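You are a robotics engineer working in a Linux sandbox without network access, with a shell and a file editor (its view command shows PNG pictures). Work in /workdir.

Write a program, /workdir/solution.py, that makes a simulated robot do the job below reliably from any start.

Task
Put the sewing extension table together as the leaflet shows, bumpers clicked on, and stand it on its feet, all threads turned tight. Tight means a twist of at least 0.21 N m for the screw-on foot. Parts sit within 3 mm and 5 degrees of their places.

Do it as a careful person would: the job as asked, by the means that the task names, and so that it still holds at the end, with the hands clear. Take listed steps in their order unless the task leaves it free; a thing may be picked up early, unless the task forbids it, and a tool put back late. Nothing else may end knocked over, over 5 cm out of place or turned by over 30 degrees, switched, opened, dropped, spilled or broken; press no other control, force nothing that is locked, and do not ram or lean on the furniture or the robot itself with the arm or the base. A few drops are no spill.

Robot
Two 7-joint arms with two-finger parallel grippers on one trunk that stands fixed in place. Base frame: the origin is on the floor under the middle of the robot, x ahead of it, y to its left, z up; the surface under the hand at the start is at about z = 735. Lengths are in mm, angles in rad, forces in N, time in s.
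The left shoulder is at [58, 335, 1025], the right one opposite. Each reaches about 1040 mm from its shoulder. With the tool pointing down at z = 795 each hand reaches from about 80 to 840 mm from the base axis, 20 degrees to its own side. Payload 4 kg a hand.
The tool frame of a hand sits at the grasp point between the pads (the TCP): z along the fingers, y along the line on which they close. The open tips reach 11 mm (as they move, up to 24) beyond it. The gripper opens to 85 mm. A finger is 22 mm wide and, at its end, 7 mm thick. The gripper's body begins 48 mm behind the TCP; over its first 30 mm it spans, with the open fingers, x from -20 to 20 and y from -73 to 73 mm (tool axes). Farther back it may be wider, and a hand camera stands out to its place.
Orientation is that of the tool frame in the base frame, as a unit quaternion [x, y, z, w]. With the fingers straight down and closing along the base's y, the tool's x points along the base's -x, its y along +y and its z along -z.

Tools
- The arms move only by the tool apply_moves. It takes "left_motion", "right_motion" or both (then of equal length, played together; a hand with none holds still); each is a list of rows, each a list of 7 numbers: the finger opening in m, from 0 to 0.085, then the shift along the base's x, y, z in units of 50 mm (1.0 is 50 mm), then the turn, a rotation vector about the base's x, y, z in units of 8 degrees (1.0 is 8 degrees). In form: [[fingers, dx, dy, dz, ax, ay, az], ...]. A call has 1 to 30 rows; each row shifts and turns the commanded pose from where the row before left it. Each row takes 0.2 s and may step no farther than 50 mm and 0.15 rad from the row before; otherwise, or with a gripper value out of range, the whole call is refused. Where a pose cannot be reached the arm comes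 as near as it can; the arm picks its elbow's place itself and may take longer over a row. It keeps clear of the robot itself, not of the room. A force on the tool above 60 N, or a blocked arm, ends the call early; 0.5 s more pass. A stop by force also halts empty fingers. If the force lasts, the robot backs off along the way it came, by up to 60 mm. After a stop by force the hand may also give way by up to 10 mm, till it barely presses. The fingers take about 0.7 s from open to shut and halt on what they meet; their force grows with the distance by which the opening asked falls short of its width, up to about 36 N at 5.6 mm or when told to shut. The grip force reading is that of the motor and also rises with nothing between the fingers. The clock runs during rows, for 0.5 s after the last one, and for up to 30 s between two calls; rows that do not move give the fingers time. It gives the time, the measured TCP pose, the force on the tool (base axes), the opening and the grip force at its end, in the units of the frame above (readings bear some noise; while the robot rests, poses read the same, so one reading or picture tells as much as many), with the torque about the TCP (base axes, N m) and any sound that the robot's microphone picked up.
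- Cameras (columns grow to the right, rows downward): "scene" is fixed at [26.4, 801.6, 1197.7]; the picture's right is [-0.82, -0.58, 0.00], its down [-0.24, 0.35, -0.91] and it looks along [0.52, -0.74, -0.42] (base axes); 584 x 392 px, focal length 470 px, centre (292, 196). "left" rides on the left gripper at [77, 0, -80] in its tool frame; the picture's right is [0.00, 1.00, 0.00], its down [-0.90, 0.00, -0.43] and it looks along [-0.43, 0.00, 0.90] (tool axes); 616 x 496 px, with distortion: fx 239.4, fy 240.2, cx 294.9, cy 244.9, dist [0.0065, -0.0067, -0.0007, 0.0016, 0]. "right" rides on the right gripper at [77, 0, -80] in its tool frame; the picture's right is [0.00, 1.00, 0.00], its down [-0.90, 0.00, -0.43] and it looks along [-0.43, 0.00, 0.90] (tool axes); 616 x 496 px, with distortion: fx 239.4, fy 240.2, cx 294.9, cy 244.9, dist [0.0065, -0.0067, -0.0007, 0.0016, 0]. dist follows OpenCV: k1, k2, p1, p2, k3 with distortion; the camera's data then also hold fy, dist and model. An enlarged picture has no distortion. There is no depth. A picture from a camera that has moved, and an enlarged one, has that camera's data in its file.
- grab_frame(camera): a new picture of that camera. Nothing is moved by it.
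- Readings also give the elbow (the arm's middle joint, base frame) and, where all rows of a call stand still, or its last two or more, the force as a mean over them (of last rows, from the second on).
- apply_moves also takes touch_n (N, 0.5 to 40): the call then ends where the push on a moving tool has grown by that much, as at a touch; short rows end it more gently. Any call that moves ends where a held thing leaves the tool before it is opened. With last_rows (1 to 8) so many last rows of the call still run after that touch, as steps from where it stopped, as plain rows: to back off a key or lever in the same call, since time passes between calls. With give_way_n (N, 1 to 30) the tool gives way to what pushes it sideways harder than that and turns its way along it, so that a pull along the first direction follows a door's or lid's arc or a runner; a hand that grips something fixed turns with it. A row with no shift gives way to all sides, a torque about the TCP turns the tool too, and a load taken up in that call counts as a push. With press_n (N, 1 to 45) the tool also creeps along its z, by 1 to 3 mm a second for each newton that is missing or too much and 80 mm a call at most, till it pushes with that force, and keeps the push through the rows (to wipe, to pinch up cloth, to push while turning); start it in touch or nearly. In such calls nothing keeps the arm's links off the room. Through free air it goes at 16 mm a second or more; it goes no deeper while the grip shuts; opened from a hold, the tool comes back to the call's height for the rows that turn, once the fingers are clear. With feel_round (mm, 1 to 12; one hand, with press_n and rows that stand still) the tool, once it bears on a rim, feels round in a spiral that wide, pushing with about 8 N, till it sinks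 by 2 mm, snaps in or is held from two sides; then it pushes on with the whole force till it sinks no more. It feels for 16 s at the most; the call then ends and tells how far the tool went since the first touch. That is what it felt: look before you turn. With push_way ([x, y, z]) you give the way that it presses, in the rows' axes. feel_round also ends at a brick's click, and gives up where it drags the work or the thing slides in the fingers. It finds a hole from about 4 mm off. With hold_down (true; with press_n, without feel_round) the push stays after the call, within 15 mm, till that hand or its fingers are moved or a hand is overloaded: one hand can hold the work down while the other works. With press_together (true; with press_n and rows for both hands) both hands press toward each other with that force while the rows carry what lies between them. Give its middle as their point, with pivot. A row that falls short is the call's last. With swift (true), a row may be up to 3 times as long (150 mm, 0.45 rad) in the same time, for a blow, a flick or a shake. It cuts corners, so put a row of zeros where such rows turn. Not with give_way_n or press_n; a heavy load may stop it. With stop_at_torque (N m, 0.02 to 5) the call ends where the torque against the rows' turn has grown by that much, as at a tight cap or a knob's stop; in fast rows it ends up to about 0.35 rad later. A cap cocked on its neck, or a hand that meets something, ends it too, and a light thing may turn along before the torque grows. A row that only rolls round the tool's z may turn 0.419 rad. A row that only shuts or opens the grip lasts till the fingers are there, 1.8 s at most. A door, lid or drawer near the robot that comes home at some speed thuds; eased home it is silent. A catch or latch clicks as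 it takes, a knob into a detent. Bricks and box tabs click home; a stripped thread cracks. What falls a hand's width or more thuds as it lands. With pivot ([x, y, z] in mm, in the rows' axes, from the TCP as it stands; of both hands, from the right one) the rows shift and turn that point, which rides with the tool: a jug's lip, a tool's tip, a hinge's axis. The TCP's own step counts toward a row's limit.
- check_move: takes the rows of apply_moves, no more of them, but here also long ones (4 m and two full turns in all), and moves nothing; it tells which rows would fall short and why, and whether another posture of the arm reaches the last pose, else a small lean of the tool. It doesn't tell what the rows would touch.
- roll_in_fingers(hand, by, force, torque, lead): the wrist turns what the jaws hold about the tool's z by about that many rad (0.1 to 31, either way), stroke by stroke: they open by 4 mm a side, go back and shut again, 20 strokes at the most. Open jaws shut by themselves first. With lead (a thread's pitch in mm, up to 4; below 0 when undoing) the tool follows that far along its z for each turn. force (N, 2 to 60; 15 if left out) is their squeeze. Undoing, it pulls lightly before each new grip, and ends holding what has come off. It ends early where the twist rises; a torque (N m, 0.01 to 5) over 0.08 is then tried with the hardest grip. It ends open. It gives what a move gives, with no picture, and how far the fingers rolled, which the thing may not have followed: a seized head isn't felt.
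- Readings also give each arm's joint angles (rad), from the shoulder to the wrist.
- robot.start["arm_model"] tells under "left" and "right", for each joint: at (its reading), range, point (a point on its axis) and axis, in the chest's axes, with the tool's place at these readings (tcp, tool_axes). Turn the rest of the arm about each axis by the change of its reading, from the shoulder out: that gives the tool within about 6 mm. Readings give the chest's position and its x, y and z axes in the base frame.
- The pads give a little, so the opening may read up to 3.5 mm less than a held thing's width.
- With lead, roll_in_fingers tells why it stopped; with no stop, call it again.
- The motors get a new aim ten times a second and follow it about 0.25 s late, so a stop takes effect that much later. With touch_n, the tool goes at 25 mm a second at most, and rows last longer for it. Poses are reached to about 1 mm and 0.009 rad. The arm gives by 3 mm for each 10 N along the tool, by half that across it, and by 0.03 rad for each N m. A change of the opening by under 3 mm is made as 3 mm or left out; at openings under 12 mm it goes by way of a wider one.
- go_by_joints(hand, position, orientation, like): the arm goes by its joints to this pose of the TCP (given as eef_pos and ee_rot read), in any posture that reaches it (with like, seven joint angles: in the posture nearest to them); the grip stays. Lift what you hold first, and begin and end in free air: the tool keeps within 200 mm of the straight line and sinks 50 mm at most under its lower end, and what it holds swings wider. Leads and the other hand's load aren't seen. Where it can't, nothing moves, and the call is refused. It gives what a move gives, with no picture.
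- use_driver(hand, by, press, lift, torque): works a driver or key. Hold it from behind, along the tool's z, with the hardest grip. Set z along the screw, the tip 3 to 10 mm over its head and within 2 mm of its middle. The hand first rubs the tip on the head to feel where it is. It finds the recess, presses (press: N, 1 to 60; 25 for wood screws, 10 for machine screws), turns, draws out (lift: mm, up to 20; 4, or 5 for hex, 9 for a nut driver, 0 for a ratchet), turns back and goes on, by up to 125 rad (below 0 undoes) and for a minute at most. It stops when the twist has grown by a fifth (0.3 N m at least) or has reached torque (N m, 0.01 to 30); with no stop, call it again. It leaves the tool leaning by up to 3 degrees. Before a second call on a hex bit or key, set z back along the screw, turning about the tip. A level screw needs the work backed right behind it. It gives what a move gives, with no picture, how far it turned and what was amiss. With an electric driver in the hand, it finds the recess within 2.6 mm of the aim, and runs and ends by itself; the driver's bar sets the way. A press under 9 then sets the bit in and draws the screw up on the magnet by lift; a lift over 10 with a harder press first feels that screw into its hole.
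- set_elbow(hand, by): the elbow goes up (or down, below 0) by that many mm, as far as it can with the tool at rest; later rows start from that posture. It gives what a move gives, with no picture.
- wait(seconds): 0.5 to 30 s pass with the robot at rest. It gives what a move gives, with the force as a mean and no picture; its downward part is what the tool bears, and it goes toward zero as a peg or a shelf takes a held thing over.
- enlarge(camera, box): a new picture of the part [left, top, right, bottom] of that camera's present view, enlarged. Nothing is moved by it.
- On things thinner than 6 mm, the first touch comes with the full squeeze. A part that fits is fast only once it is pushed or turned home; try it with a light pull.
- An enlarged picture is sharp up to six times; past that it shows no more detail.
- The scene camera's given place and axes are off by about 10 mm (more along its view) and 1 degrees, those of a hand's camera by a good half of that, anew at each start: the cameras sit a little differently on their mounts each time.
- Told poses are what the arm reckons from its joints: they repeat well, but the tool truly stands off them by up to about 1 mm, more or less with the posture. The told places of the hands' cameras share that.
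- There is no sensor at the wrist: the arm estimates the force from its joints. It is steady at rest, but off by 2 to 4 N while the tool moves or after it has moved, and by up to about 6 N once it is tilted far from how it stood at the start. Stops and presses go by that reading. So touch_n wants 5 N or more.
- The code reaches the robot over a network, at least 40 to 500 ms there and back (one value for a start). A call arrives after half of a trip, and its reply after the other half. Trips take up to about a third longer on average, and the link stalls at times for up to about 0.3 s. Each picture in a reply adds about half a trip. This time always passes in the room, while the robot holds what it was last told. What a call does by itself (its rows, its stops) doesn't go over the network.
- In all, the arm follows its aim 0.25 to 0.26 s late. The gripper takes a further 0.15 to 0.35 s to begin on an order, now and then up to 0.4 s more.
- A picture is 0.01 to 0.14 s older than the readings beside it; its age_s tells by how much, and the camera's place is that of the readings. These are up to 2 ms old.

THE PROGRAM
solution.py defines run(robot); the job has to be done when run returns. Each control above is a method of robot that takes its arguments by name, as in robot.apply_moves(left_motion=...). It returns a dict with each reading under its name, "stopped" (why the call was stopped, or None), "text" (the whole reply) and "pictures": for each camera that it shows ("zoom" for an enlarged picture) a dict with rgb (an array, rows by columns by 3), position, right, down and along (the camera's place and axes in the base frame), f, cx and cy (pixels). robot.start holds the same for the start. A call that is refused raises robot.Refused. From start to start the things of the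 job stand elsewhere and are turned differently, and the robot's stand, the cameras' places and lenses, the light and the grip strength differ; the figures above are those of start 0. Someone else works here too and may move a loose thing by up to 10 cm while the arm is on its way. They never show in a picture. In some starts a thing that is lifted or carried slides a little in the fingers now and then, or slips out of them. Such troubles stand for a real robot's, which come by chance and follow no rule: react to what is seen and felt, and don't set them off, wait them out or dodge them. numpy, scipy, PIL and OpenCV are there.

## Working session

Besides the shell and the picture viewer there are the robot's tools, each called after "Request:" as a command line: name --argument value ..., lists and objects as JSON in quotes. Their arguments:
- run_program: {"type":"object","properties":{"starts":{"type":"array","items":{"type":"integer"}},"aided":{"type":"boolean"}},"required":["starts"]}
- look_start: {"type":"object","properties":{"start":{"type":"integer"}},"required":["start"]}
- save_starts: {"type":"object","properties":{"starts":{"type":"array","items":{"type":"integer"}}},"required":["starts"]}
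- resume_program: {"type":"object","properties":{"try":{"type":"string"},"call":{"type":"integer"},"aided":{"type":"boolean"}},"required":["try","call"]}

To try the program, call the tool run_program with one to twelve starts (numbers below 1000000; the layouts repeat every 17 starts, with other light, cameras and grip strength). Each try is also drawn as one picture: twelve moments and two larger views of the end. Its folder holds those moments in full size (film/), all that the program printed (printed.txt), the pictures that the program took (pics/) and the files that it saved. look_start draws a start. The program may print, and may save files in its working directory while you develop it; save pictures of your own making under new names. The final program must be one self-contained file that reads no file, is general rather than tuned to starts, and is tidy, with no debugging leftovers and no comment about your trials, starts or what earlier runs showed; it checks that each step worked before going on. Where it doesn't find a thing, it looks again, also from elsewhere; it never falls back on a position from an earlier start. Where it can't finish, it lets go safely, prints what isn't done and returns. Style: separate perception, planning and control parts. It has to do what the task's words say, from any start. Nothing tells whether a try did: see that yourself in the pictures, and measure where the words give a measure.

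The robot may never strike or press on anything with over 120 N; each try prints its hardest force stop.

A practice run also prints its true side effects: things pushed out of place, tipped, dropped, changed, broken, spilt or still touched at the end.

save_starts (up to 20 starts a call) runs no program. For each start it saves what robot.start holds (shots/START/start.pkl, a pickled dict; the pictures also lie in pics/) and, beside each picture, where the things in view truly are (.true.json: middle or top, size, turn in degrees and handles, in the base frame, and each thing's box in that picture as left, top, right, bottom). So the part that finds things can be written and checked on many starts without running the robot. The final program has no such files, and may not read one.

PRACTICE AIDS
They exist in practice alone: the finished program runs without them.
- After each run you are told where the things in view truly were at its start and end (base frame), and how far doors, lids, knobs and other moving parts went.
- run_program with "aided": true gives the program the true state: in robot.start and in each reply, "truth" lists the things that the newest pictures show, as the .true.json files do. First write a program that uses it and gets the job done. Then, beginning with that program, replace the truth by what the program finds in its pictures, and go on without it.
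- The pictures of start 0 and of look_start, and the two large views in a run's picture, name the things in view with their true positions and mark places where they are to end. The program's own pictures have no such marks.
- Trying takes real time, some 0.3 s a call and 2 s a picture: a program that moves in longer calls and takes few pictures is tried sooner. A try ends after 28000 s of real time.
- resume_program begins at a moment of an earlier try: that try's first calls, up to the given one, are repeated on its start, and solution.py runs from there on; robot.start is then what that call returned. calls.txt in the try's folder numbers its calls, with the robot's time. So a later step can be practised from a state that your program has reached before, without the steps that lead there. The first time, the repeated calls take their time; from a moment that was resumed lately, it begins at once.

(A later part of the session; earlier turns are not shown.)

```bash
cd /workdir; cat dev/src/34_transfers.py; cat dev/src/38_hauls.py
```

```text
# ======================================================================================
# Planning: which hand takes which part where
# ======================================================================================

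EASY_RADIUS = 470.0     # the distance from its shoulder at which a hand works best
LONGEST_NUDGE = 50.0
SPARE_GRIPS = 3         # how many ways there have to be to turn a part on from where it is set down


@dataclass
class Transfer:
    """The carrying of one part by one hand."""

    arm: "Arm"
    part: Part
    grip: Grip
    seat: Seat
    direct: bool        # whether the part goes straight on to its seat, or is set down first
    receiver: "Arm"     # the arm that is to fit it
    first_sight: Pose = None
    failures: int = 0


class Berths:
    """Rates the poses in which an arm could work, coming down on them from above."""

    def __init__(self, scene, arm, but=None, other_joints=None):
        self.scene, self.arm = scene, arm
        self.things, self.surfaces = scene.things(but) + scene.keep_off() + [TRUNK], scene.surfaces()
        self.other_joints = arm.other.chain.reach(park_pose(scene, arm.other)) if other_joints is None else other_joints

    def posture(self, tool):
        """The joint angles above a pose, if the arm can go down to it without nearing the other one."""
        chain = self.arm.chain
        low = chain.reach(tool)
        high = None if low is None else chain.reach(carry_pose(self.scene, tool, hand_skin(30)))
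        if high is None or abs(high - low).max() > 0.7:
            return None
        return high if min(arm_gap(self.arm, joints, self.other_joints) for joints in (low, high)) > 15 else None

    def cost(self, tool, opening):
        """How awkward a pose is for a hand with this opening; infinite if it is out of the question."""
        joints = self.posture(tool)
        if joints is None:
            return np.inf
        points = tool.put(hand_skin(opening))
        room = min(gap(self.things, points + rise * Z) for rise in (0, 15, 35, 70))
        if room < 2.5 or gap(self.surfaces, points) < 0.5:
            return np.inf
        return 40 / room + 0.5 * abs(joints - self.arm.joints)[4:].sum() + (strain(self.arm, tool.p) / 150) ** 2

    def best(self, tools, opening, extra=lambda tool: 0.0):
        """The least awkward of some poses; None if none will do."""
        costs = [self.cost(tool, opening) for tool in tools]
        costs = [cost + extra(tool) if cost < np.inf else cost for cost, tool in zip(costs, tools)]
        return tools[int(np.argmin(costs))] if min(costs, default=np.inf) < np.inf else None


def strain(arm, point):
    """How far a point lies from where an arm works best."""
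    return abs(length(level(point - arm.chain.shoulder)) - EASY_RADIUS)


def awkwardness(scene, arm, part, seat):
    return strain(arm, part.pose.p) ** 4 + strain(arm, scene.top.put(seat.pose.p)) ** 4


def seated_tool(scene, seat, facing, part_in_tool):
    """The tool's pose when a held part is in its seat with its x toward `facing`."""
    return Pose(scene.top.put(seat.pose.p), axes(Z, facing)) @ part_in_tool.inverse()


def plan_mounting(scene, transfer):
    """The tool's pose in which a part is best put on its seat; None if there is none."""
    seat, grip, berths = transfer.seat, transfer.grip, Berths(scene, transfer.arm, but=transfer.part)
    tools = [seated_tool(scene, seat, facing, grip.part) for facing in facings(seat.kind, scene.top)]
    if seat.kind is FOOT:
        tools = [tool for tool in tools if berths.posture(tool) is not None]
        rolls = {tool: free_roll(berths, tool, transfer.arm.chain.reach(tool), grip.opening) for tool in tools}
        return berths.best([tool for tool in tools if rolls[tool] > 2], grip.opening, lambda tool: -10 * rolls[tool])
    return berths.best(tools, grip.opening, lambda tool: -tool.x @ unit(level(scene.top.p - tool.p)))


def free_spots(scene, transfer):
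    """Points on level floors with room round them, best for both arms of a transfer first."""
    grid = scene.board.put([(x, y, 0) for x in spread(-125, 125, 25) for y in spread(-350, 350, 25)])
    room = clearance(scene.things(but=transfer.part) + scene.keep_off(), grid + 10 * Z)
    costs = [max(strain(transfer.receiver, point) - 90, 0) + max(strain(transfer.arm, point) - 160, 0)
             + 0.03 * length(point - transfer.part.pose.p) + max(60 - length(point - transfer.part.pose.p), 0)
             - min(space, 120) for point, space in zip(grid, room)]
    for point in grid[np.argsort(costs)]:
        floors = [scene.floor_at(point + shift) for shift in (22 if transfer.part.kind is BRACE else 36) * circle(8)]
        if np.ptp(floors) < 0.5:
            yield level(point) + floors[0] * Z


def onward_tools(scene, part, turns_left):
    """The tool's poses, in a resting part's frame, for the grips that bring it a step nearer to upright."""
    grips = [grip for grip in free_grips(scene, part) if grip.turns_left < turns_left and grip.slack == SLACKS[0]]
    return [(part.pose.inverse() @ grip.tool, grip.opening) for grip in grips]


def plan_setting_down(scene, transfer):
    """The tool's pose in which a part is best set down, so that it can be taken on; None if there is none."""
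    kind, grip, onward = transfer.part.kind, transfer.grip, None
    giving, receiving, spare = (Berths(scene, arm, but=transfer.part)
                                for arm in (transfer.arm, transfer.receiver, transfer.receiver.other))
    resting = resting_frame(kind, grip.up, grip.part.R[1]).inverse()

    def can_be_taken(pose):
        if grip.turns_left == 0:
            return any(receiving.posture(downward(pose.p + 20 * Z, way)) is not None for way in (pose.x, -pose.x))
        ways = (True for tool, opening in onward for berths in (receiving, spare)
                if berths.cost(pose @ tool, opening) < np.inf)
        return sum(itertools.islice(ways, SPARE_GRIPS)) == SPARE_GRIPS

    for spot in itertools.islice(free_spots(scene, transfer), 60):
        options = []
        for facing in circle(12) @ scene.board.R.T:
            pose = Pose(spot, axes(Z, facing)) @ resting
            points = pose.put(kind.skin)
            if gap(giving.things, points) > 6 and gap(giving.surfaces, points) > -0.3:
                options.append((giving.cost(pose @ grip.part.inverse(), grip.opening), pose))
        for cost, pose in sorted(options, key=lambda option: option[0]):
            if grip.turns_left and onward is None:
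                onward = onward_tools(scene, Part(kind, pose), grip.turns_left)
            if cost < np.inf and can_be_taken(pose):
                return pose @ grip.part.inverse()
    return None


def plan_fitting(scene, arm, part, seat):
    """A transfer that takes a part straight to a seat; None if the arm cannot do that."""
    berths = Berths(scene, arm, but=part)
    for grips in upright_grips(part):
        costs = [berths.cost(grip.tool, grip.opening) for grip in grips]
        transfer = Transfer(arm, part, grips[int(np.argmin(costs))], seat, True, arm)
        if min(costs) < np.inf and plan_mounting(scene, transfer) is not None:
            return transfer
    return None


def receiver_for(scene, arms, part, seat):
    """The arm that is best able to put a part on a seat; None if neither is."""
    for arm in sorted(arms, key=lambda arm: strain(arm, scene.top.put(seat.pose.p))):
        if any(plan_mounting(scene, Transfer(arm, part, grips[0], seat, True, arm)) for grips in upright_grips(part)):
            return arm
    return None


def plan_shifting(scene, arms, part, seat):
    """A transfer that turns a part toward upright, or takes it to a better place; None if there is none."""
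    receiver = receiver_for(scene, (arms[0], arms[0].other), part, seat)
    if receiver is None:
        return None
    berths = [Berths(scene, arm, but=part) for arm in arms]
    for _, grips in itertools.groupby(free_grips(scene, part), key=lambda grip: grip.turns_left):
        options = [(grip.cost + each.cost(grip.tool, grip.opening),
                    Transfer(each.arm, part, grip, seat, False, receiver)) for grip in grips for each in berths]
        for cost, transfer in sorted(options, key=lambda option: option[0])[:6]:
            if cost < np.inf and plan_setting_down(scene, transfer) is not None:
                return transfer
    return None


def plan_for(scene, arms, part, seats):
    """The best transfer of one part by one of the arms, the first of the seats being preferred."""
    if is_ready(part):
        for seat in seats:
            for arm in sorted(arms, key=lambda arm: awkwardness(scene, arm, part, seat)):
                transfer = plan_fitting(scene, arm, part, seat)
                if transfer:
                    return transfer
    return plan_shifting(scene, arms, part, seats[0])


def plan_next(scene, arms, kind):
    """The next transfer toward filling the seats of a kind; None if there is none."""
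    parts, seats = [part for part in scene.loose if part.kind is kind], scene.open_seats(kind)
    costs = np.array([[min(awkwardness(scene, arm, part, seat) for arm in arms) for seat in seats]
                      for part in parts]).reshape(len(parts), len(seats))
    pairs = [(parts[i], seats[j]) for i, j in zip(*optimize.linear_sum_assignment(costs))]
    for part, seat in sorted(pairs, key=lambda pair: -pair[0].pose.p[1]):
        transfer = plan_for(scene, arms, part, [seat] + [other for other in seats if other is not seat])
        if transfer:
            return transfer
    return None


@dataclass
class Nudge:
    """A push with the shut fingers that takes a hemmed-in part into the open."""

    arm: "Arm"
    start: Pose
    shift: np.ndarray


def free_run(scene, part, way):
    """How far a part can be pushed along a level direction without meeting anything or leaving the board."""
    points, things = part.pose.put(part.kind.skin), scene.things(but=part) + scene.keep_off()
    room = min(gap(things, points), 2) - 0.5
    bounds = np.maximum(abs(scene.board.take(part.pose.p)[:2]) + 3, BOARD_HALF - 25)
    for run in np.arange(0, LONGEST_NUDGE, 5):
        shift = (run + 5) * way
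        if (gap(things, points + shift) < room or gap(scene.surfaces(), points + shift) < -2
                or np.any(abs(scene.board.take(part.pose.p + shift)[:2]) > bounds)):
            return run
    return LONGEST_NUDGE


def pushing_tools(scene, part, way, run):
    """Poses of the shut fingers just behind a part, from which they can push it along a level direction."""
    leans = np.vstack([0 * X, 18 * DEG * circle(4), 34 * DEG * circle(4)])
    for facing, lean in itertools.product(circle(4) @ axes(Z, way).T, leans):
        frame = axes(-Z, facing) @ turn(lean)
        tips = part.pose.p - way * (extent(part.kind, -way @ part.pose.R) + 11 + 4 * abs(facing @ way))
        floor = max(scene.floor_at(tips + shift + step * way) for shift in 13 * circle(4) for step in (0, run))
        tool = Pose(tips - tip_reach(0) * frame[:, 2], frame)
        tool = tool.shifted(Z * (floor + 2.5 - tool.put(hand_skin(0))[:, 2].min()))
        if floor < part.pose.p[2] - 2 and gap(part.solids(), tool.put(hand_skin(0))) > 1:
            yield tool


def plan_nudging(scene, arms, part):
    """The nudge that gives a part most room; None if there is none."""
    options, berths = [], [Berths(scene, arm, but=part) for arm in arms]
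    things, points = berths[0].things, part.pose.put(part.kind.skin)
    for way in circle(4) @ axes(Z, part.pose.x).T if part.kind is BRACE else circle(24):
        longest = free_run(scene, part, way)
        for tool in pushing_tools(scene, part, way, longest) if longest > 10 else ():
            hand = tool.put(hand_skin(0))
            runs = list(itertools.takewhile(lambda run: gap(things, hand + run * way) > 3, spread(0, longest, 10)))
            if len(runs) > 2:
                gain = gap(things, points + runs[-1] * way, 50) + 0.1 * runs[-1] - 10 * angle_between(tool.z, -Z)
                options.append((gain, tool, runs[-1] * way))
    for _, tool, shift in sorted(options, key=lambda option: -option[0]):
        for each in berths:
            if each.cost(tool, 0) + each.cost(tool.shifted(shift), 0) < np.inf:
                return Nudge(each.arm, tool, shift)
    return None
# ======================================================================================
# Planning: turning the table over
# ======================================================================================
# The table is dragged to where there is room, tipped on to a long side, and tipped again on to its feet.

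SIDE_LEAN = 99.1 * DEG      # on a long side, it rests on the top's edge and on two feet
BACK_OFF = 60.0             # the straight way in to a grip and out of it
TABLE_PARTS = [Part(seat.kind, seat.pose) for seat in Scene().seats]
TABLE_SKIN = np.vstack([solid.skin(25) for solid in TOP_SOLIDS]
                       + [part.pose.put(FOOT.skin) for part in TABLE_PARTS if part.kind is FOOT])


@dataclass
class Haul:
    """One hand moves the table by a leg or a brace."""

    arm: "Arm"
    tool: Pose          # in the top's frame
    width: float
    path: list          # the poses of the top

    @property
    def opening(self):
        return self.width + 2 * SLACKS[0]

    def tools(self):
        return [top @ self.tool for top in self.path]


def backed_off(tool, distance=BACK_OFF):
    return tool.shifted(-distance * tool.z)


def table_solids(but=None):
    return TOP_SOLIDS + [solid for part in TABLE_PARTS if part is not but for solid in part.solids()]


def rolled(top, way, angle):
    """The poses through which the table rolls over its edges toward a level direction."""
    count, floor, path = int(angle / (2 * DEG)) + 1, top.put(TABLE_SKIN)[:, 2].min(), [top]
    step = np.cross(Z, way) * angle / count
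    for _ in range(count):
        edge = TABLE_SKIN[path[-1].turned(step / 2).put(TABLE_SKIN)[:, 2].argmin()]
        pose = path[-1].turned(step, about=path[-1].put(edge))
        path.append(pose.shifted(Z * (floor - pose.put(TABLE_SKIN)[:, 2].min())))
    return path


def slid(start, end):
    """The poses through which the table slides and turns between two poses."""
    shift, vector = end.p - start.p, turn_of(end.R @ start.R.T)
    count = int(max(length(shift) / 8, length(vector) / (2.5 * DEG))) + 1
    return [start.shifted(share * shift).turned(share * vector) for share in np.linspace(0, 1, count + 1)]


@functools.lru_cache(maxsize=None)
def corner_grips(side):
    """Tool poses in the top's frame that take a leg or a foot of one long side from outside, with their widths."""
    grips, slopes = [], {LEG: (-26, -20, -14, 30, 37), FOOT: (50, 60, 68, 76, 84)}
    for part in (part for part in TABLE_PARTS if part.kind in slopes and side * part.pose.p[1] > 0):
        others, width = table_solids(but=part), part.kind.width
        for slope, sign in itertools.product(np.array(slopes[part.kind]) * DEG, (-1, 1)):
            frame = axes(-side * np.cos(slope) * Y - np.sin(slope) * Z, sign * Z)
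            middles = part.pose.p + np.outer(spread(-8, 8, 1) if part.kind is LEG else [-2.5], Z)
            tools = [Pose(middle - 14 * frame[:, 2], frame) for middle in middles]
            rooms = [min([gap(others, tool.put(hand_skin(width)))]
                         + [gap(others, backed_off(tool, back).put(hand_skin(width + 2 * SLACKS[0])))
                            for back in (0, 15, 30)]) for tool in tools]
            if max(rooms) > 2:
                grips.append((tools[int(np.argmax(rooms))], width))
    return grips


def brace_grips():
    """Tool poses in the top's frame that take a brace from above."""
    return [downward(part.pose.p + (tip_reach(BRACE.width) - 2) * Z, facing)
            for part in TABLE_PARTS if part.kind is BRACE for facing in (X, -X)]


def haul_cost(scene, haul):
    """How awkward a haul is for its arm; infinite if the arm cannot do it with room to spare."""
    arm, tools, skin = haul.arm, haul.tools(), hand_skin(haul.opening)
    first, last = backed_off(tools[0]), backed_off(tools[-1])
    way = ([(carry_pose(Scene(scene.board, haul.path[0]), first, skin), haul.path[0]), (first, haul.path[0])]
           + list(zip(tools, haul.path))[:-1:4]
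           + [(tools[-1], haul.path[-1]), (last, haul.path[-1]),
              (carry_pose(Scene(scene.board, haul.path[-1]), last, skin), haul.path[-1])])
    parked, walls = arm.other.chain.reach(park_pose(scene, arm.other)), scene.keep_off() + [TRUNK]
    postures, room = [], 60.0
    for tool, top in way:
        joints = arm.chain.reach(tool, postures[-1] if postures else None)
        if joints is None or (postures and abs(joints - postures[-1]).max() > 0.8):
            return np.inf
        postures.append(joints)
        bones, hand = arm.chain.bones(joints)[20:], tool.put(skin)
        room = min(room, gap(walls, hand, room), arm_gap(arm, joints, parked), 2 * gap(scene.ground(), hand),
                   gap(walls[:-1] + scene.ground() + placed(TOP_SOLIDS, top), bones, 200) - ARM_RADIUS)
        if room < 8:
            return np.inf
    margin = min((postures - arm.chain.low).min(), (arm.chain.high - postures).min())
    swings = 0.3 * abs(np.diff(postures, axis=0)).sum() + 0.1 * abs(postures[0] - arm.joints).max()
    return 30 / room + 0.2 / (margin + 0.02) + swings


def best_haul(scene, hauls):
    """The least awkward of some hauls, with its cost."""
    return min(((haul_cost(scene, haul), haul) for haul in hauls), key=lambda option: option[0], default=(np.inf, None))


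def has_room(scene, path):
    return all(gap(scene.keep_off(), top.put(TABLE_SKIN)) > 4 for top in path[::3] + path[-1:])


def is_on_board(scene, top, margin):
    """Whether the table's feet are over the board, with some to spare."""
    feet = scene.board.take(top.put([part.pose.p for part in TABLE_PARTS if part.kind is FOOT]))
    return np.all(abs(feet[:, :2]) < BOARD_HALF - margin)


def plan_tipping(scene, arms, top, way, angle):
    """The best haul that tips the table toward a direction, with its cost."""
    path = rolled(top, way, angle)
    if not (has_room(scene, path) and is_on_board(scene, path[-1], 12)):
        return np.inf, None
    side = -1 if is_on_its_face(top) and top.y @ way > 0 or top.y[2] < -0.5 else 1
    return best_haul(scene, [Haul(arm, *grip, path) for arm in arms for grip in corner_grips(side)])


def plan_from_face(scene, arms, top):
    """The first of the two hauls that turn over a table which lies on its face, with the cost of both."""
    options = [(np.inf, None)]
    for way in (top.y, -top.y):
        on_side = rolled(top, way, SIDE_LEAN)[-1]
        cost = plan_tipping(scene, arms, on_side, way, np.pi - SIDE_LEAN)[0]
        if cost < np.inf:
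            first_cost, haul = plan_tipping(scene, arms, top, way, SIDE_LEAN)
            options.append((cost + first_cost, haul))
    return min(options, key=lambda option: option[0])


def plan_dragging(scene, arms):
    """A haul that drags the table to, or toward, a place where it can be turned over; None if there is none."""
    places = [scene.board @ Pose((x, y, PLATE)) for x in (-18, 0, 18) for y in (-15, -50, -100, -160)]
    costs = [plan_from_face(scene, arms, place)[0] for place in places]
    note("places", np.array(costs))
    if min(costs) == np.inf:
        return None
    place = places[int(np.argmin(costs))]
    paths = [slid(scene.top, goal) for goal in (place, place.turned(np.pi * Z))]
    for share in (1, 0.7, 0.4):
        parts = [path[:int(share * len(path)) + 1] for path in paths if len(path) < min(map(len, paths)) + 15]
        cost, haul = best_haul(scene, [Haul(arm, tool, BRACE.width, path) for path in parts if has_room(scene, path)
                                       for arm in arms for tool in brace_grips()])
        if cost < np.inf:
            return haul
    return None


def plan_haul(scene, arms):
    """The next haul toward standing the table on its feet; None if there is none."""
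    if is_on_its_face(scene.top):
        cost, haul = plan_from_face(scene, arms, scene.top)
        return haul if cost < np.inf else plan_dragging(scene, arms)
    onward = unit(level(scene.top.z))
    for way, angle in ((onward, np.pi - SIDE_LEAN), (-onward, SIDE_LEAN)):
        cost, haul = plan_tipping(scene, arms, scene.top, way, angle)
        if cost < np.inf:
            return haul
    return None
```

```bash
cd /workdir; cat dev/src/12_robot_model.py dev/src/14_parts.py dev/src/35_lookouts.py; cat /tmp/p402.py; cat dev/ck.py
```

```text
# ======================================================================================
# Models: the robot
# ======================================================================================

FULLY_OPEN = 85.0
PAD_HALF_WIDTH = 11.0
ARM_RADIUS = 52.0
HAND_BODY = [
    Cylinder.spanning(39, (-170, -108)),
    Box.spanning((-57, -33), (-18, 18), (-126, -88)),
    Box.spanning((30, 101), (-16, 16), (-125, -89)),
    Box.spanning((-46, 80), (-46, 46), (-215, -150)),
]


def tip_reach(opening):
    """How far the finger tips reach beyond the TCP."""
    return float(np.interp(opening, (20, 30, 45, 60, 85), (24, 23.5, 21.8, 19, 11.1)))


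def finger_solids(opening):
    """Tips, pads, knuckles and links of both fingers, in the tool frame."""
    tip, inner, solids = tip_reach(opening), opening / 2, []
    for sign in (-1, 1):
        for half_width, y, z in ((PAD_HALF_WIDTH, (inner, inner + 7), (tip - 7, tip)),
                                 (PAD_HALF_WIDTH, (inner, inner + 13.5), (tip - 44, tip - 7)),
                                 (20, (inner, inner + 38), (tip - 62, tip - 40)),
                                 (20, (7, 64 + 0.15 * opening), (-110, tip - 62))):
            solids.append(Box.spanning((-half_width, half_width), sign * np.array(y), z))
    return solids


def hand_solids(opening):
    return finger_solids(opening) + HAND_BODY + [Box.spanning((-36, 36), (-40, 40), (-110, -70))]


@functools.lru_cache(maxsize=None)
def hand_patches(opening):
    """Points on each solid of the hand, densest where it comes nearest to things."""
    return [solid.skin(np.interp(solid.pose.p[2], (-150, -70, 0), (22, 12, 5.5)))
            for solid in hand_solids(opening)]


def hand_skin(opening):
    return np.vstack(hand_patches(round(opening)))


class Chain:
    """The kinematics of one arm. Postures keep the elbow above the line from shoulder to wrist."""

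    MARGIN = np.array([0.1, 0.1, 0.1, 0.06, 0.1, 0.08, 0.12])
    LEAST_BEND = 0.3

    def __init__(self, start, side):
        model = start["arm_model"][side]
        chest = Pose(start["chest position"], np.transpose(start["chest axes"]))
        self.rest = np.array(model["at"])
        self.low, self.high = np.transpose(model["range"]) + [self.MARGIN, -self.MARGIN]
        self.low[3] = self.LEAST_BEND
        self.points = chest.put(model["point"])
        self.axes = unit(np.array(model["axis"]) @ chest.R.T)
        self.tool = chest @ Pose(model["tcp"], axes(np.array(model["tool_axes"][2]), model["tool_axes"][0]))
        self.shoulder = np.array([*self.points[0, :2], self.points[1, 2]])
        self.cross = np.array([np.cross(np.eye(3), axis) for axis in self.axes])

    def forward(self, joints):
        """The tool's pose, and a point and the axis of each joint."""
        change = (joints - self.rest)[:, None, None]
        turns = np.eye(3) + np.sin(change) * self.cross + (1 - np.cos(change)) * (self.cross @ self.cross)
        matrix, shift, points, joint_axes = np.eye(3), np.zeros(3), np.empty((7, 3)), np.empty((7, 3))
        for i in range(7):
            points[i], joint_axes[i] = matrix @ self.points[i] + shift, matrix @ self.axes[i]
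            matrix = matrix @ turns[i]
            shift = points[i] - matrix @ self.points[i]
        return Pose(shift, matrix) @ self.tool, points, joint_axes

    def guess(self, pose):
        """A posture close to the one that reaches a pose, or None if it lies out of reach."""
        upper, fore = length(self.points[3] - self.points[1]), length(self.points[5] - self.points[3])
        wrist = pose.p - pose.z * length(self.tool.p - self.points[5]) - self.shoulder
        span = length(wrist)
        if not upper - fore < span < upper + fore:
            return None
        bend = np.arccos((span ** 2 - upper ** 2 - fore ** 2) / (2 * upper * fore))
        lean = angle_between(Z, wrist) - np.arcsin(fore * np.sin(bend) / span)
        joints = np.array([np.arctan2(wrist[1], wrist[0]) * np.sign(self.axes[0, 2]), lean, 0, bend, 0, 0, 0])
        tool, _, joint_axes = self.forward(joints)
        hinge = swing(tool.z, pose.z)
        along, across = hinge @ joint_axes[5], hinge @ np.cross(joint_axes[4], joint_axes[5])
        sense = -1 if along < -0.5 * abs(across) else 1
        joints[4:6] = np.arctan2(sense * across, sense * along), sense * length(hinge)
        tool, _, joint_axes = self.forward(joints)
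        joints[6] = swing(tool.x, pose.x) @ joint_axes[6]
        return joints

    def reach(self, pose, near=None):
        """The joint angles for a pose, within their ranges; None if there are none."""
        joints = self.guess(pose) if near is None else np.array(near)
        if joints is None:
            return None
        for _ in range(25):
            tool, points, joint_axes = self.forward(joints)
            error = np.r_[(pose.p - tool.p) / 300, cv2.Rodrigues(pose.R @ tool.R.T)[0].ravel()]
            if abs(error).max() < 2e-3:
                return joints if np.all((self.low < joints) & (joints < self.high)) else None
            slopes = np.vstack([np.cross(joint_axes, tool.p - points).T / 300, joint_axes.T]) * (1, 1, 0.2, 1, 1, 1, 1)
            step = slopes.T @ np.linalg.solve(slopes @ slopes.T + 2e-4 * np.eye(6), error) * (1, 1, 0.2, 1, 1, 1, 1)
            joints = joints + step * min(1, 0.5 / abs(step).max())
        return None

    def bones(self, joints):
        """Points along the middle of the arm, from its foot to the hand's flange."""
        tool, points, _ = self.forward(joints)
        corners = [self.shoulder - 250 * Z, self.shoulder, points[3], points[5], tool.put((0, 0, -190))]
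        return np.vstack([np.linspace(a, b, 10) for a, b in zip(corners, corners[1:])])
# ======================================================================================
# Models: the kit and the workplace
# ======================================================================================

@dataclass(eq=False)
class Kind:
    """A kind of part. Its frame lies at its middle, with z away from the top when it is fitted."""

    name: str
    solids: list
    tint: str           # the picture channel in which it stands out
    places: list        # where its underside sits, in the top's frame
    mouth: float        # how high above the top's face it meets its stud or pin
    drive: float        # how much of its way from there it may have to be pressed or screwed
    reversible: bool    # whether it fits either way up

    def __post_init__(self):
        self.skin = np.vstack([solid.skin(4) for solid in self.solids])
        _, self.width, self.height = np.ptp(self.skin, axis=0)


PLATE = 5.5
STUD_HEIGHT, PIN_HEIGHT = 62.0, 10.5
STUDS = [(x, y) for x in (-125, 125) for y in (-85, 85)]
PINS = [(38, -28), (38, 28)]
BRACE_HOLES, BRACE_HOLE_RADIUS = (-125, 125), 5.0
TOP_SOLIDS = [Box.spanning((-150, 50), (-110, 110), (-PLATE, 0)),
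              Box.spanning((50, 150), (45, 110), (-PLATE, 0)),
              Box.spanning((50, 150), (-110, -45), (-PLATE, 0))]
TOP_POSTS = ([Cylinder.spanning(4, (0, STUD_HEIGHT), x, y) for x, y in STUDS]
             + [Cylinder.spanning(3.5, (0, PIN_HEIGHT), x, y) for x, y in PINS])

BUMPER = Kind("bumper", [Cylinder.spanning(9, (-8, 8))], "red",
              [(x, y, 0) for x, y in PINS], PIN_HEIGHT, 4.0, False)
BRACE = Kind("brace", [Box.spanning((-140, 140), (-11, 11), (-4, 4))], "light",
             [(0, -85, 0), (0, 85, 0)], STUD_HEIGHT, 0.0, True)
LEG = Kind("leg", [Cylinder.spanning(11, (-23, 23))], "teal",
           [(x, y, 8) for x, y in STUDS], STUD_HEIGHT, 0.0, True)
FOOT = Kind("foot", [Cylinder.spanning(14.3, (-9, 4)), Cylinder.spanning(12, (4, 9))], "dark",
            [(x, y, 54) for x, y in STUDS], STUD_HEIGHT, 6.0, False)
KINDS = (BUMPER, BRACE, LEG, FOOT)
TABLE_HEIGHT = PLATE + 54 + FOOT.height
TABLE_CORNERS = np.array(list(itertools.product((-150, 150), (-110, 110), (-PLATE, TABLE_HEIGHT - PLATE))))

# The board's frame lies on the middle of its face, with x away from the robot.
BENCH_HEIGHT = 735.0
BOARD_HALF, BOARD_THICKNESS = np.array([170.0, 400.0]), 9.0
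BOARD = Box.spanning((-170, 170), (-400, 400), (-BOARD_THICKNESS, 0))
BENCH = Box.spanning((-260, 900), (-900, 900), (-100, -BOARD_THICKNESS))
WORK_AREA = np.array([260.0, 560.0])
# The hands stay clear of what may stand past the bench's ends and behind it.
WALL = Box.spanning((-900, 900), (-1200, -610), (-100, 1000))
SURROUNDINGS = [WALL, Box.spanning((-260, 900), (600, 1200), (-100, 70)),
                Box.spanning((410, 900), (-900, 900), (-100, 1000))]
# The leaflet leans back. Its frame lies on the middle of its lower edge, with z up its face.
LEAFLET_WIDTH, LEAFLET_HEIGHT, LEAFLET_LEAN = 420.0, 297.0, 26.6 * DEG


def is_on_its_face(top):
    return top.z[2] > 0.9


def is_on_its_feet(top):
    return top.z[2] < -np.cos(4 * DEG)


@dataclass(eq=False)
class Part:
    kind: Kind
    pose: Pose

    def solids(self):
        return placed(self.kind.solids, self.pose)


@dataclass(eq=False)
class Seat:
    """The place of one part on the top."""

    kind: Kind
    pose: Pose
    filled: bool = False
    turned: float = 0.0     # how far a foot has been screwed on
    slides: int = 0         # how often a part has slid in the fingers on its way here
    presses: int = 0        # how often a bumper has been pressed
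    home: bool = False      # whether a bumper has clicked, or a foot is tight

    @property
    def approach(self):
        """How high above its seat the part meets its stud or pin."""
        return self.kind.mouth - self.pose.p[2] + self.kind.height / 2


@dataclass
class Scene:
    """What is known of the workplace."""

    board: Pose = None
    top: Pose = None
    leaflet: Box = None
    loose: list = field(default_factory=list)
    held: list = field(default_factory=list)        # the kinds of the parts that are in a hand
    blanks: list = field(default_factory=list)      # where a closer look found no part
    surveys: int = 0
    seats: list = field(default_factory=lambda: [Seat(kind, Pose(place + Z * kind.height / 2))
                                                 for kind in KINDS for place in kind.places])

    def open_seats(self, kind):
        return [seat for seat in self.seats if seat.kind is kind and not seat.filled]

    def is_assembled(self):
        return all(seat.filled for seat in self.seats)

    def clear_height(self):
        """The height above which nothing of the kit stands in the way."""
        return self.top.put(TABLE_CORNERS)[:, 2].max() + 27

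    def missing(self, kind):
        """How many parts of a kind are not accounted for."""
        return len(self.open_seats(kind)) - self.held.count(kind) - sum(part.kind is kind for part in self.loose)

    def relevel(self, rise):
        """Lifts everything, so that heights agree with what the working arm has just measured."""
        self.board, self.top = self.board.shifted(rise * Z), self.top.shifted(rise * Z)
        for part in self.loose:
            part.pose = part.pose.shifted(rise * Z)

    def fitted(self):
        """The parts that are on the top, in the top's frame."""
        return [Part(seat.kind, seat.pose) for seat in self.seats if seat.filled]

    def upper_solids(self):
        """All that stands on the top's face, in the top's frame."""
        return TOP_POSTS + [solid for part in self.fitted() for solid in part.solids()]

    def ground(self):
        return placed([BOARD, BENCH], self.board)

    def surfaces(self):
        """What a loose part may rest on."""
        braces = [solid for part in self.fitted() if part.kind is BRACE for solid in part.solids()]
        return self.ground() + placed(TOP_SOLIDS + braces, self.top)

    def things(self, but=None):
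        """Whatever stands on those surfaces, but for one loose part."""
        loose = [solid for part in self.loose if part is not but for solid in part.solids()]
        return placed(self.upper_solids(), self.top) + loose

    def keep_off(self):
        """What has no part in the job."""
        return placed(SURROUNDINGS, self.board) + [self.leaflet]

    def floor_at(self, point):
        """The height of the surface under a point."""
        tops = [(solid.pose.p[2] + solid.half[2], solid) for solid in self.surfaces()]
        return max((height for height, solid in tops if solid.distance(level(point) + height * Z) < 0.5),
                   default=self.board.p[2] - BOARD_THICKNESS)
# ======================================================================================
# Planning: where to look from
# ======================================================================================

NEAREST_LOOKOUT = 245.0     # to the robot's trunk


def roomy_posture(router, pose):
    """The arm's joint angles in a pose, if it has room there; otherwise None."""
    joints = router.arm.chain.reach(pose)
    return joints if joints is not None and router.room(joints) > 20 else None


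def survey_poses(scene, arm, middle, span):
    """Poses in two rows, `span` before and behind the middle, from which a camera covers its half of the work area."""
    side, router = np.sign(arm.chain.shoulder[1]), Router(scene, arm)
    near = max(-span, NEAREST_LOOKOUT - middle[0])
    places = [(near, 405, 12), (span, 405, 12), (span, 205, 0), (near, 205, 0), (near, 5, 0), (span, 5, 0)]
    poses = [downward(middle + (x, side * y, 0), -side * Y).turned(side * lean * DEG * X) for x, y, lean in places]
    return [pose for pose in poses if roomy_posture(router, pose) is not None]


def calibration_poses(scene, arm):
    """Poses that show the top from many sides, in the order of the wrist's roll."""
    router, options = Router(scene, arm), []
    for facing, lean in itertools.product(circle(12), (0 * X, X, -X, Y, -Y)):
        frame = axes(-Z, facing) @ turn(20 * DEG * lean)
        pose = Pose(scene.top.p - frame @ (265 * unit(Z - 0.12 * X) + arm.camera.mount.p), frame)
        joints = roomy_posture(router, pose)
        if joints is not None:
            options.append((pose, joints))
    chosen = options[len(options) // 2:][:1]
    while len(chosen) < min(8, len(options)):
        chosen.append(max(options, key=lambda new: min(
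            length(new[0].x - old.x) + 2.5 * length(new[0].z - old.z) for old, _ in chosen)))
    return [pose for pose, _ in sorted(chosen, key=lambda option: option[1][6])]


def plan_lookouts(scene, arm, transfer):
    """Three poses in a row that show a loose part from close by; None if there are none."""
    part, berths, options = transfer.part, Berths(scene, arm), []
    above = level(part.pose.p) + (scene.clear_height() + tip_reach(30)) * Z
    inward = unit(level(arm.chain.shoulder - above)) * np.sign(length(level(arm.chain.shoulder - above)) - EASY_RADIUS)
    grip_facing = unit(np.cross(Z, transfer.grip.tool.y))
    for angle, pull in itertools.product(np.arange(12) * 30 * DEG, (0, 30, 60, 90)):
        middle = downward(above + pull * inward, turn(angle * Z) @ grip_facing)
        seen = middle.take(part.pose.p)
        if -10 < seen[0] < 100:
            options.append((min(angle, 2 * np.pi - angle) + pull / 40, middle))
    for width, (_, middle) in itertools.product((60, 25), sorted(options, key=lambda option: option[0])):
        poses = [middle.shifted(shift * middle.y) for shift in (width, -width, 0)]
        postures = [berths.posture(pose) for pose in poses]
        if (all(berths.cost(pose, transfer.grip.opening) < np.inf for pose in poses)
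                and np.ptp(postures, axis=0).max() < 1):
            return poses
    return None
exec(open('/workdir/dev/ck.py').read())
np.set_printoptions(precision=2,suppress=True)
scene,arms=load('033_start402',586)
print(scene.board.p, scene.board.x)
part=scene.loose[0]; part.pose=upside_down(part.pose)
t=plan_for(scene,arms,part,scene.open_seats(FOOT))
g=t.grip; print(t.arm.side,g.tool.p,g.tool.z,g.tool.x,g.turns_left)
ch=t.arm.chain
for pose in (g.tool,carry_pose(scene,g.tool,hand_skin(g.opening))):
    q=ch.reach(pose); b=ch.bones(q); print(q,'min y of bones',b[:,1].min(),'wall gap bones',WALL.moved(scene.board).distance(b).min(),'hand',WALL.moved(scene.board).distance(pose.put(hand_skin(g.opening))).min())
    print(ch.forward(q)[1].round())
import sys,os,types; sys.path.insert(0,'/workdir/dev'); import build
os.chdir('/tmp')
m=build.load(['hooks']); globals().update({k:v for k,v in vars(m).items() if not k.startswith('__') and k!='print'})
import builtins
def _note(*a): builtins.print(' '.join(map(m._fmt,a)))
def load(tr,call,quiet=True):
    m.note=(lambda *a:None) if quiet else _note
    link=m.Link.__new__(m.Link); link.sounds=[]; m._D['link']=link
    scene,arms,link.readings=m._U(open(f'/workdir/runs/{tr}/ck/{call}.pkl','rb')).load()
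    return scene,arms
```

```bash
cd /workdir; cat dev/src/40_arms.py dev/src/42_looking.py
```

```text
# ======================================================================================
# Control: the arms
# ======================================================================================

SHIFT_UNIT, TURN_UNIT, MOST_ROWS = 50.0, 8 * DEG, 30
TOUCH = 8.0


class Link:
    """The robot's calls, its newest readings and what it has heard."""

    def __init__(self, robot):
        self.robot, self.readings, self.sounds = robot, robot.start, []

    def call(self, name, **arguments):
        try:
            reply = getattr(self.robot, name)(**arguments)
        except self.robot.Refused as refusal:
            raise Refusal(f"the robot refused {name}: {refusal}") from None
        if "left_eef_pos" in reply:
            self.readings = reply
        self.sounds += [line for line in reply["text"].splitlines() if line.startswith("heard")]
        return reply


class Arm:
    """One arm with its hand and camera."""

    def __init__(self, link, side):
        self.link, self.side, self.other = link, side, None
        self.chain = Chain(link.readings, side)
        self.camera = Camera(link.readings["pictures"][side], self.pose)
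        self.asked_opening = min(self.opening, FULLY_OPEN)
        self.load = None    # the transfer under way

    def reading(self, name):
        return np.array(self.link.readings[f"{self.side}_{name}"], float)

    @property
    def pose(self):
        return Pose(self.reading("eef_pos"), Rotation.from_quat(self.reading("ee_rot")).as_matrix())

    @property
    def joints(self):
        return self.reading("joint angles")

    @property
    def opening(self):
        return float(self.reading("opening"))

    def skin(self):
        """Points on the hand and its load, in the tool frame."""
        points = hand_skin(self.opening)
        return points if self.load is None else np.vstack([points, self.load.grip.part.put(self.load.part.kind.skin)])

    def row(self, shift=np.zeros(3), vector=np.zeros(3)):
        return [self.asked_opening / 1000, *map(float, shift / SHIFT_UNIT), *map(float, vector / TURN_UNIT)]

    def rows(self, start, end, pace=40.0, turn_pace=0.1):
        shift, vector = end.p - start.p, turn_of(end.R @ start.R.T)
        count = int(max(length(shift) / pace, length(vector) / turn_pace)) + 1
        return [self.row(shift / count, vector / count)] * count

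    def play(self, rows, **options):
        """Runs rows of motion. Gives the reason if they were stopped."""
        for first in range(0, len(rows), MOST_ROWS):
            motion = {f"{self.side}_motion": rows[first:first + MOST_ROWS]}
            stopped = self.link.call("apply_moves", **motion, **options)["stopped"]
            if stopped:
                return stopped
        return None

    def move(self, pose, pace=40.0, **options):
        """Goes straight to a pose."""
        return self.play(self.rows(self.pose, pose, pace), **options)

    def shift(self, shift, pace=40.0, **options):
        return self.move(self.pose.shifted(shift), pace, **options)

    def set_fingers(self, opening):
        opening = float(np.clip(opening, 0, FULLY_OPEN))
        if opening != self.asked_opening:
            self.asked_opening = opening
            self.play([self.row()])

    def swing_to(self, joints, pose=None):
        """Goes by the joints to a posture, or else straight to its pose. Gives the reason if it was stopped."""
        pose = pose or self.chain.forward(joints)[0]
        try:
            return self.link.call("go_by_joints", hand=self.side, position=pose.p.tolist(), like=joints.tolist(),
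                                  orientation=Rotation.from_matrix(pose.R).as_quat().tolist())["stopped"]
        except Refusal:
            note("REFUSED", self.joints, joints)
            if abs(joints - self.joints).max() < 0.3:
                return self.move(pose)
            return self.swing_to((self.joints + joints) / 2) or self.swing_to(joints, pose)

    def look(self, point=None, radius=None):
        """A picture: the whole view, or an enlargement of a ball about a point."""
        if point is None:
            picture = self.link.call("grab_frame", camera=self.side)["pictures"][self.side]
            self.camera.note(picture, self.pose)
        else:
            lens, seen = self.camera.lens, self.camera.pose(self.pose).take(point)
            ring = lens.project(seen + radius * circle(8) @ axes(seen, X).T)
            half = np.clip(np.ptp(ring, axis=0) / 2, lens.size / 12, lens.size / 2)
            centre = np.clip(ring.mean(axis=0), half, lens.size - half)
            box = [*map(float, centre - half), *map(float, centre + half)]
            picture = self.link.call("enlarge", camera=self.side, box=box)["pictures"]["zoom"]
        return View(picture, self.camera, self.opening, (self.other.pose, self.other.opening))


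def make_arms(robot):
    link = Link(robot)
    left, right = Arm(link, "left"), Arm(link, "right")
    left.other, right.other = right, left
    return left, right


def rise(scene, arm):
    above = carry_pose(scene, arm.pose, arm.skin())
    if above.p[2] > arm.pose.p[2] + 15:
        arm.move(above, pace=25)


def travel(scene, arm, pose):
    """Takes the tool through free air to a pose at or above carrying height."""
    goal = arm.chain.reach(pose)
    if goal is None:
        raise Setback(f"the {arm.side} hand cannot reach there")
    route = Router(scene, arm).route(arm.joints, goal)
    if route is None:
        raise Setback(f"no free way for the {arm.side} hand")
    for joints in route:
        stopped = arm.swing_to(joints, pose if joints is goal else None)
        if stopped:
            raise Setback(f"the {arm.side} hand was stopped on its way: {stopped}")


def park(scene, arm):
    pose = park_pose(scene, arm)
    if length(arm.pose.p - pose.p) > 20:
        rise(scene, arm)
        travel(scene, arm, pose)


def get_ready(scene, arm, opening):
    """Takes the other hand out of the way, lifts this one and sets its fingers."""
    park(scene, arm.other)
    rise(scene, arm)
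    arm.set_fingers(opening)
# ======================================================================================
# Control: looking
# ======================================================================================

USUAL_MIDDLE = np.array([455.0, 75.0, LOOKOUT_HEIGHT])


def tour(scene, arm, poses):
    """Pictures from those of the poses that the arm can get to. It ends parked."""
    views = []
    for pose in poses:
        try:
            travel(scene, arm, pose)
        except Setback:
            continue
        views.append(arm.look())
    park(scene, arm)
    return views


def survey(scene, arms, middle, span=75):
    """Pictures of the whole work area."""
    for arm in arms:
        park(scene, arm)
    return [view for arm in arms for view in tour(scene, arm, survey_poses(scene, arm, middle, span))]


def take_stock(scene, arms, middle, views):
    """Lists the loose parts. Any that do not show are sought on their seats, and from over the board's edges."""
    scene.loose = []
    list_loose_parts(scene, views)
    seats = scene.top.put([seat.pose.p for seat in scene.seats])
    scene.loose = [part for part in scene.loose if length(seats - part.pose.p).min() > SEAT_TOLERANCE]
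    for seat in scene.seats:
        if not seat.filled and scene.missing(seat.kind):
            seat.filled = is_seated(scene, seat, views)
    if any(scene.missing(kind) for kind in KINDS):
        list_loose_parts(scene, survey(scene, arms, middle, span=BOARD_HALF[0]))


def measure_workplace(scene, arms, middle):
    """Finds the board, the top, the leaflet and the parts, and calibrates both hand cameras on the top."""
    views = survey(scene, arms, middle)
    board, top = find_board(views), find_top(views, BENCH_HEIGHT + BOARD_THICKNESS + PLATE)
    if min(board.match, top.match) < 0.05 or np.any(abs(board.pose.take(top.pose.p)[:2]) > WORK_AREA):
        raise Setback("the board and the top were not found")
    scene.board, scene.top = board.pose, top.pose
    scene.leaflet = leaflet_room(leaflet_pose(scene.board, 205, 0))
    tops, near_views = [], []
    for arm in arms:
        near = tour(scene, arm, calibration_poses(scene, arm))
        fit = calibrate(arm.camera, scene.top, near + [view for view in views if view.camera is arm.camera])
        if fit.match < 0.7:
            arm.camera.error = Pose()
            raise Setback(f"the {arm.side} camera could not be calibrated")
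        tops.append(fit.pose)
        near_views += near
    for view in views + near_views:
        view.channels.clear()
    scene.top = Pose(np.mean([top.p for top in tops], axis=0), axes(Z, tops[-1].x))
    board = fit_shape(BOARD_SHAPE, scene.board.at_height(scene.top.p[2] - PLATE), views, (14, 8, 4, 3), ON_A_FLOOR)
    note("board", board)
    if board.match < 0.25:
        raise Setback("the board was not found")
    scene.board = board.pose
    scene.leaflet = find_leaflet(scene.board, views + near_views) or scene.leaflet
    take_stock(scene, arms, scene.board.at_height(middle[2]).p, views)


def find_workplace(scene, arms):
    for shift in ((0, 0, 0), (50, 90, 30), (-40, -90, 30), (0, 0, 60)):
        try:
            return measure_workplace(scene, arms, USUAL_MIDDLE + shift)
        except Setback as setback:
            print(f"Looking again: {setback}.")
    raise GaveUp("the workplace was not made out")


def look_round(scene, arms):
    """Finds the top and the loose parts anew, from places that differ a little each time."""
    scene.surveys += 1
    height = max(LOOKOUT_HEIGHT, scene.clear_height() + 70)
    middle = scene.board.at_height(height).p + 25 * heading(2.4 * scene.surveys) - 15 * X
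    views = survey(scene, arms, middle)
    if not track_top(scene, views):
        raise Setback("the top was not found")
    take_stock(scene, arms, middle, views)


def track_top(scene, views, screens=(), leeway=5.0):
    """Brings the top's pose up to date. Given several views, it searches for a top that is not where it was."""
    screens = list(screens) + [solid for part in scene.loose for solid in part.solids()]
    top = locate_top(scene, scene.top, views, screens, leeway)
    if top is None and len(views) > 1:
        top = search_top(scene, views, screens)
    if top is not None:
        if is_on_its_face(top):
            scene.relevel(top.p[2] - PLATE - scene.board.p[2])
        scene.top = top
    return top is not None


def load_solids(arm, view):
    return placed(arm.load.part.kind.solids, view.tool @ arm.load.grip.part) if arm.load else []


def sight_top(scene, arm):
    """Measures the top from where the hand is and, if too little of it shows, also from farther up."""
    views, last, here = [arm.look()], scene.top, arm.pose
    if not track_top(scene, views, load_solids(arm, views[0])):
        arm.move(here.shifted(90 * Z))
        views.append(arm.look())
        arm.move(here)
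        if not track_top(scene, views, load_solids(arm, views[0]) + load_solids(arm, views[1])):
            raise Setback("the top is not in sight")
    if length(scene.top.put(TOP_SHAPE.points) - last.put(TOP_SHAPE.points)).max() > 15:
        raise Setback("the top has moved")
    return views[0]


def glance_at_top(scene, arm):
    """Refines the top's pose from close by, as far as its edges show. Gives the tool's pose at that moment."""
    view = arm.look()
    track_top(scene, [view], load_solids(arm, view), leeway=0.5)
    return view.tool


def inspect(scene, transfer):
    """Measures a loose part from close by, if possible with the hand that is to take it."""
    part, views = transfer.part, []
    for arm in (transfer.arm, transfer.arm.other):
        poses = plan_lookouts(scene, arm, transfer)
        if poses is not None:
            break
    else:
        raise Setback(f"the {part.kind.name} cannot be looked at")
    get_ready(scene, arm, transfer.grip.opening)
    travel(scene, arm, poses[0])
    for pose in poses:
        if pose is not poses[0] and arm.move(pose):
            raise Setback(f"the {arm.side} hand was stopped on its way")
        views.append(arm.look() if part.kind is BRACE else arm.look(part.pose.p, 45))
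    pose = examine(scene, part, views)
    if pose is None:
        scene.blanks.append(part.pose.p)
        scene.loose.remove(part)
        raise Setback(f"the {part.kind.name} is not where it was")
    sunk = gap(scene.surfaces(), pose.put(part.kind.skin))
    if abs(sunk) < 3:
        scene.relevel(sunk)
    part.pose = pose


def check_seat(scene, arm, seat):
    """Whether a part shows on its seat, from where the hand is or from beside that."""
    views = []
    for shift in (0, 50):
        if shift:
            arm.shift(shift * unit(level(scene.top.p - scene.top.put(seat.pose.p))))
        view = sight_top(scene, arm)
        views.append(view if seat.kind is BRACE else arm.look(scene.top.put(seat.pose.p), 40))
        if is_seated(scene, seat, views):
            return True
    return False
```

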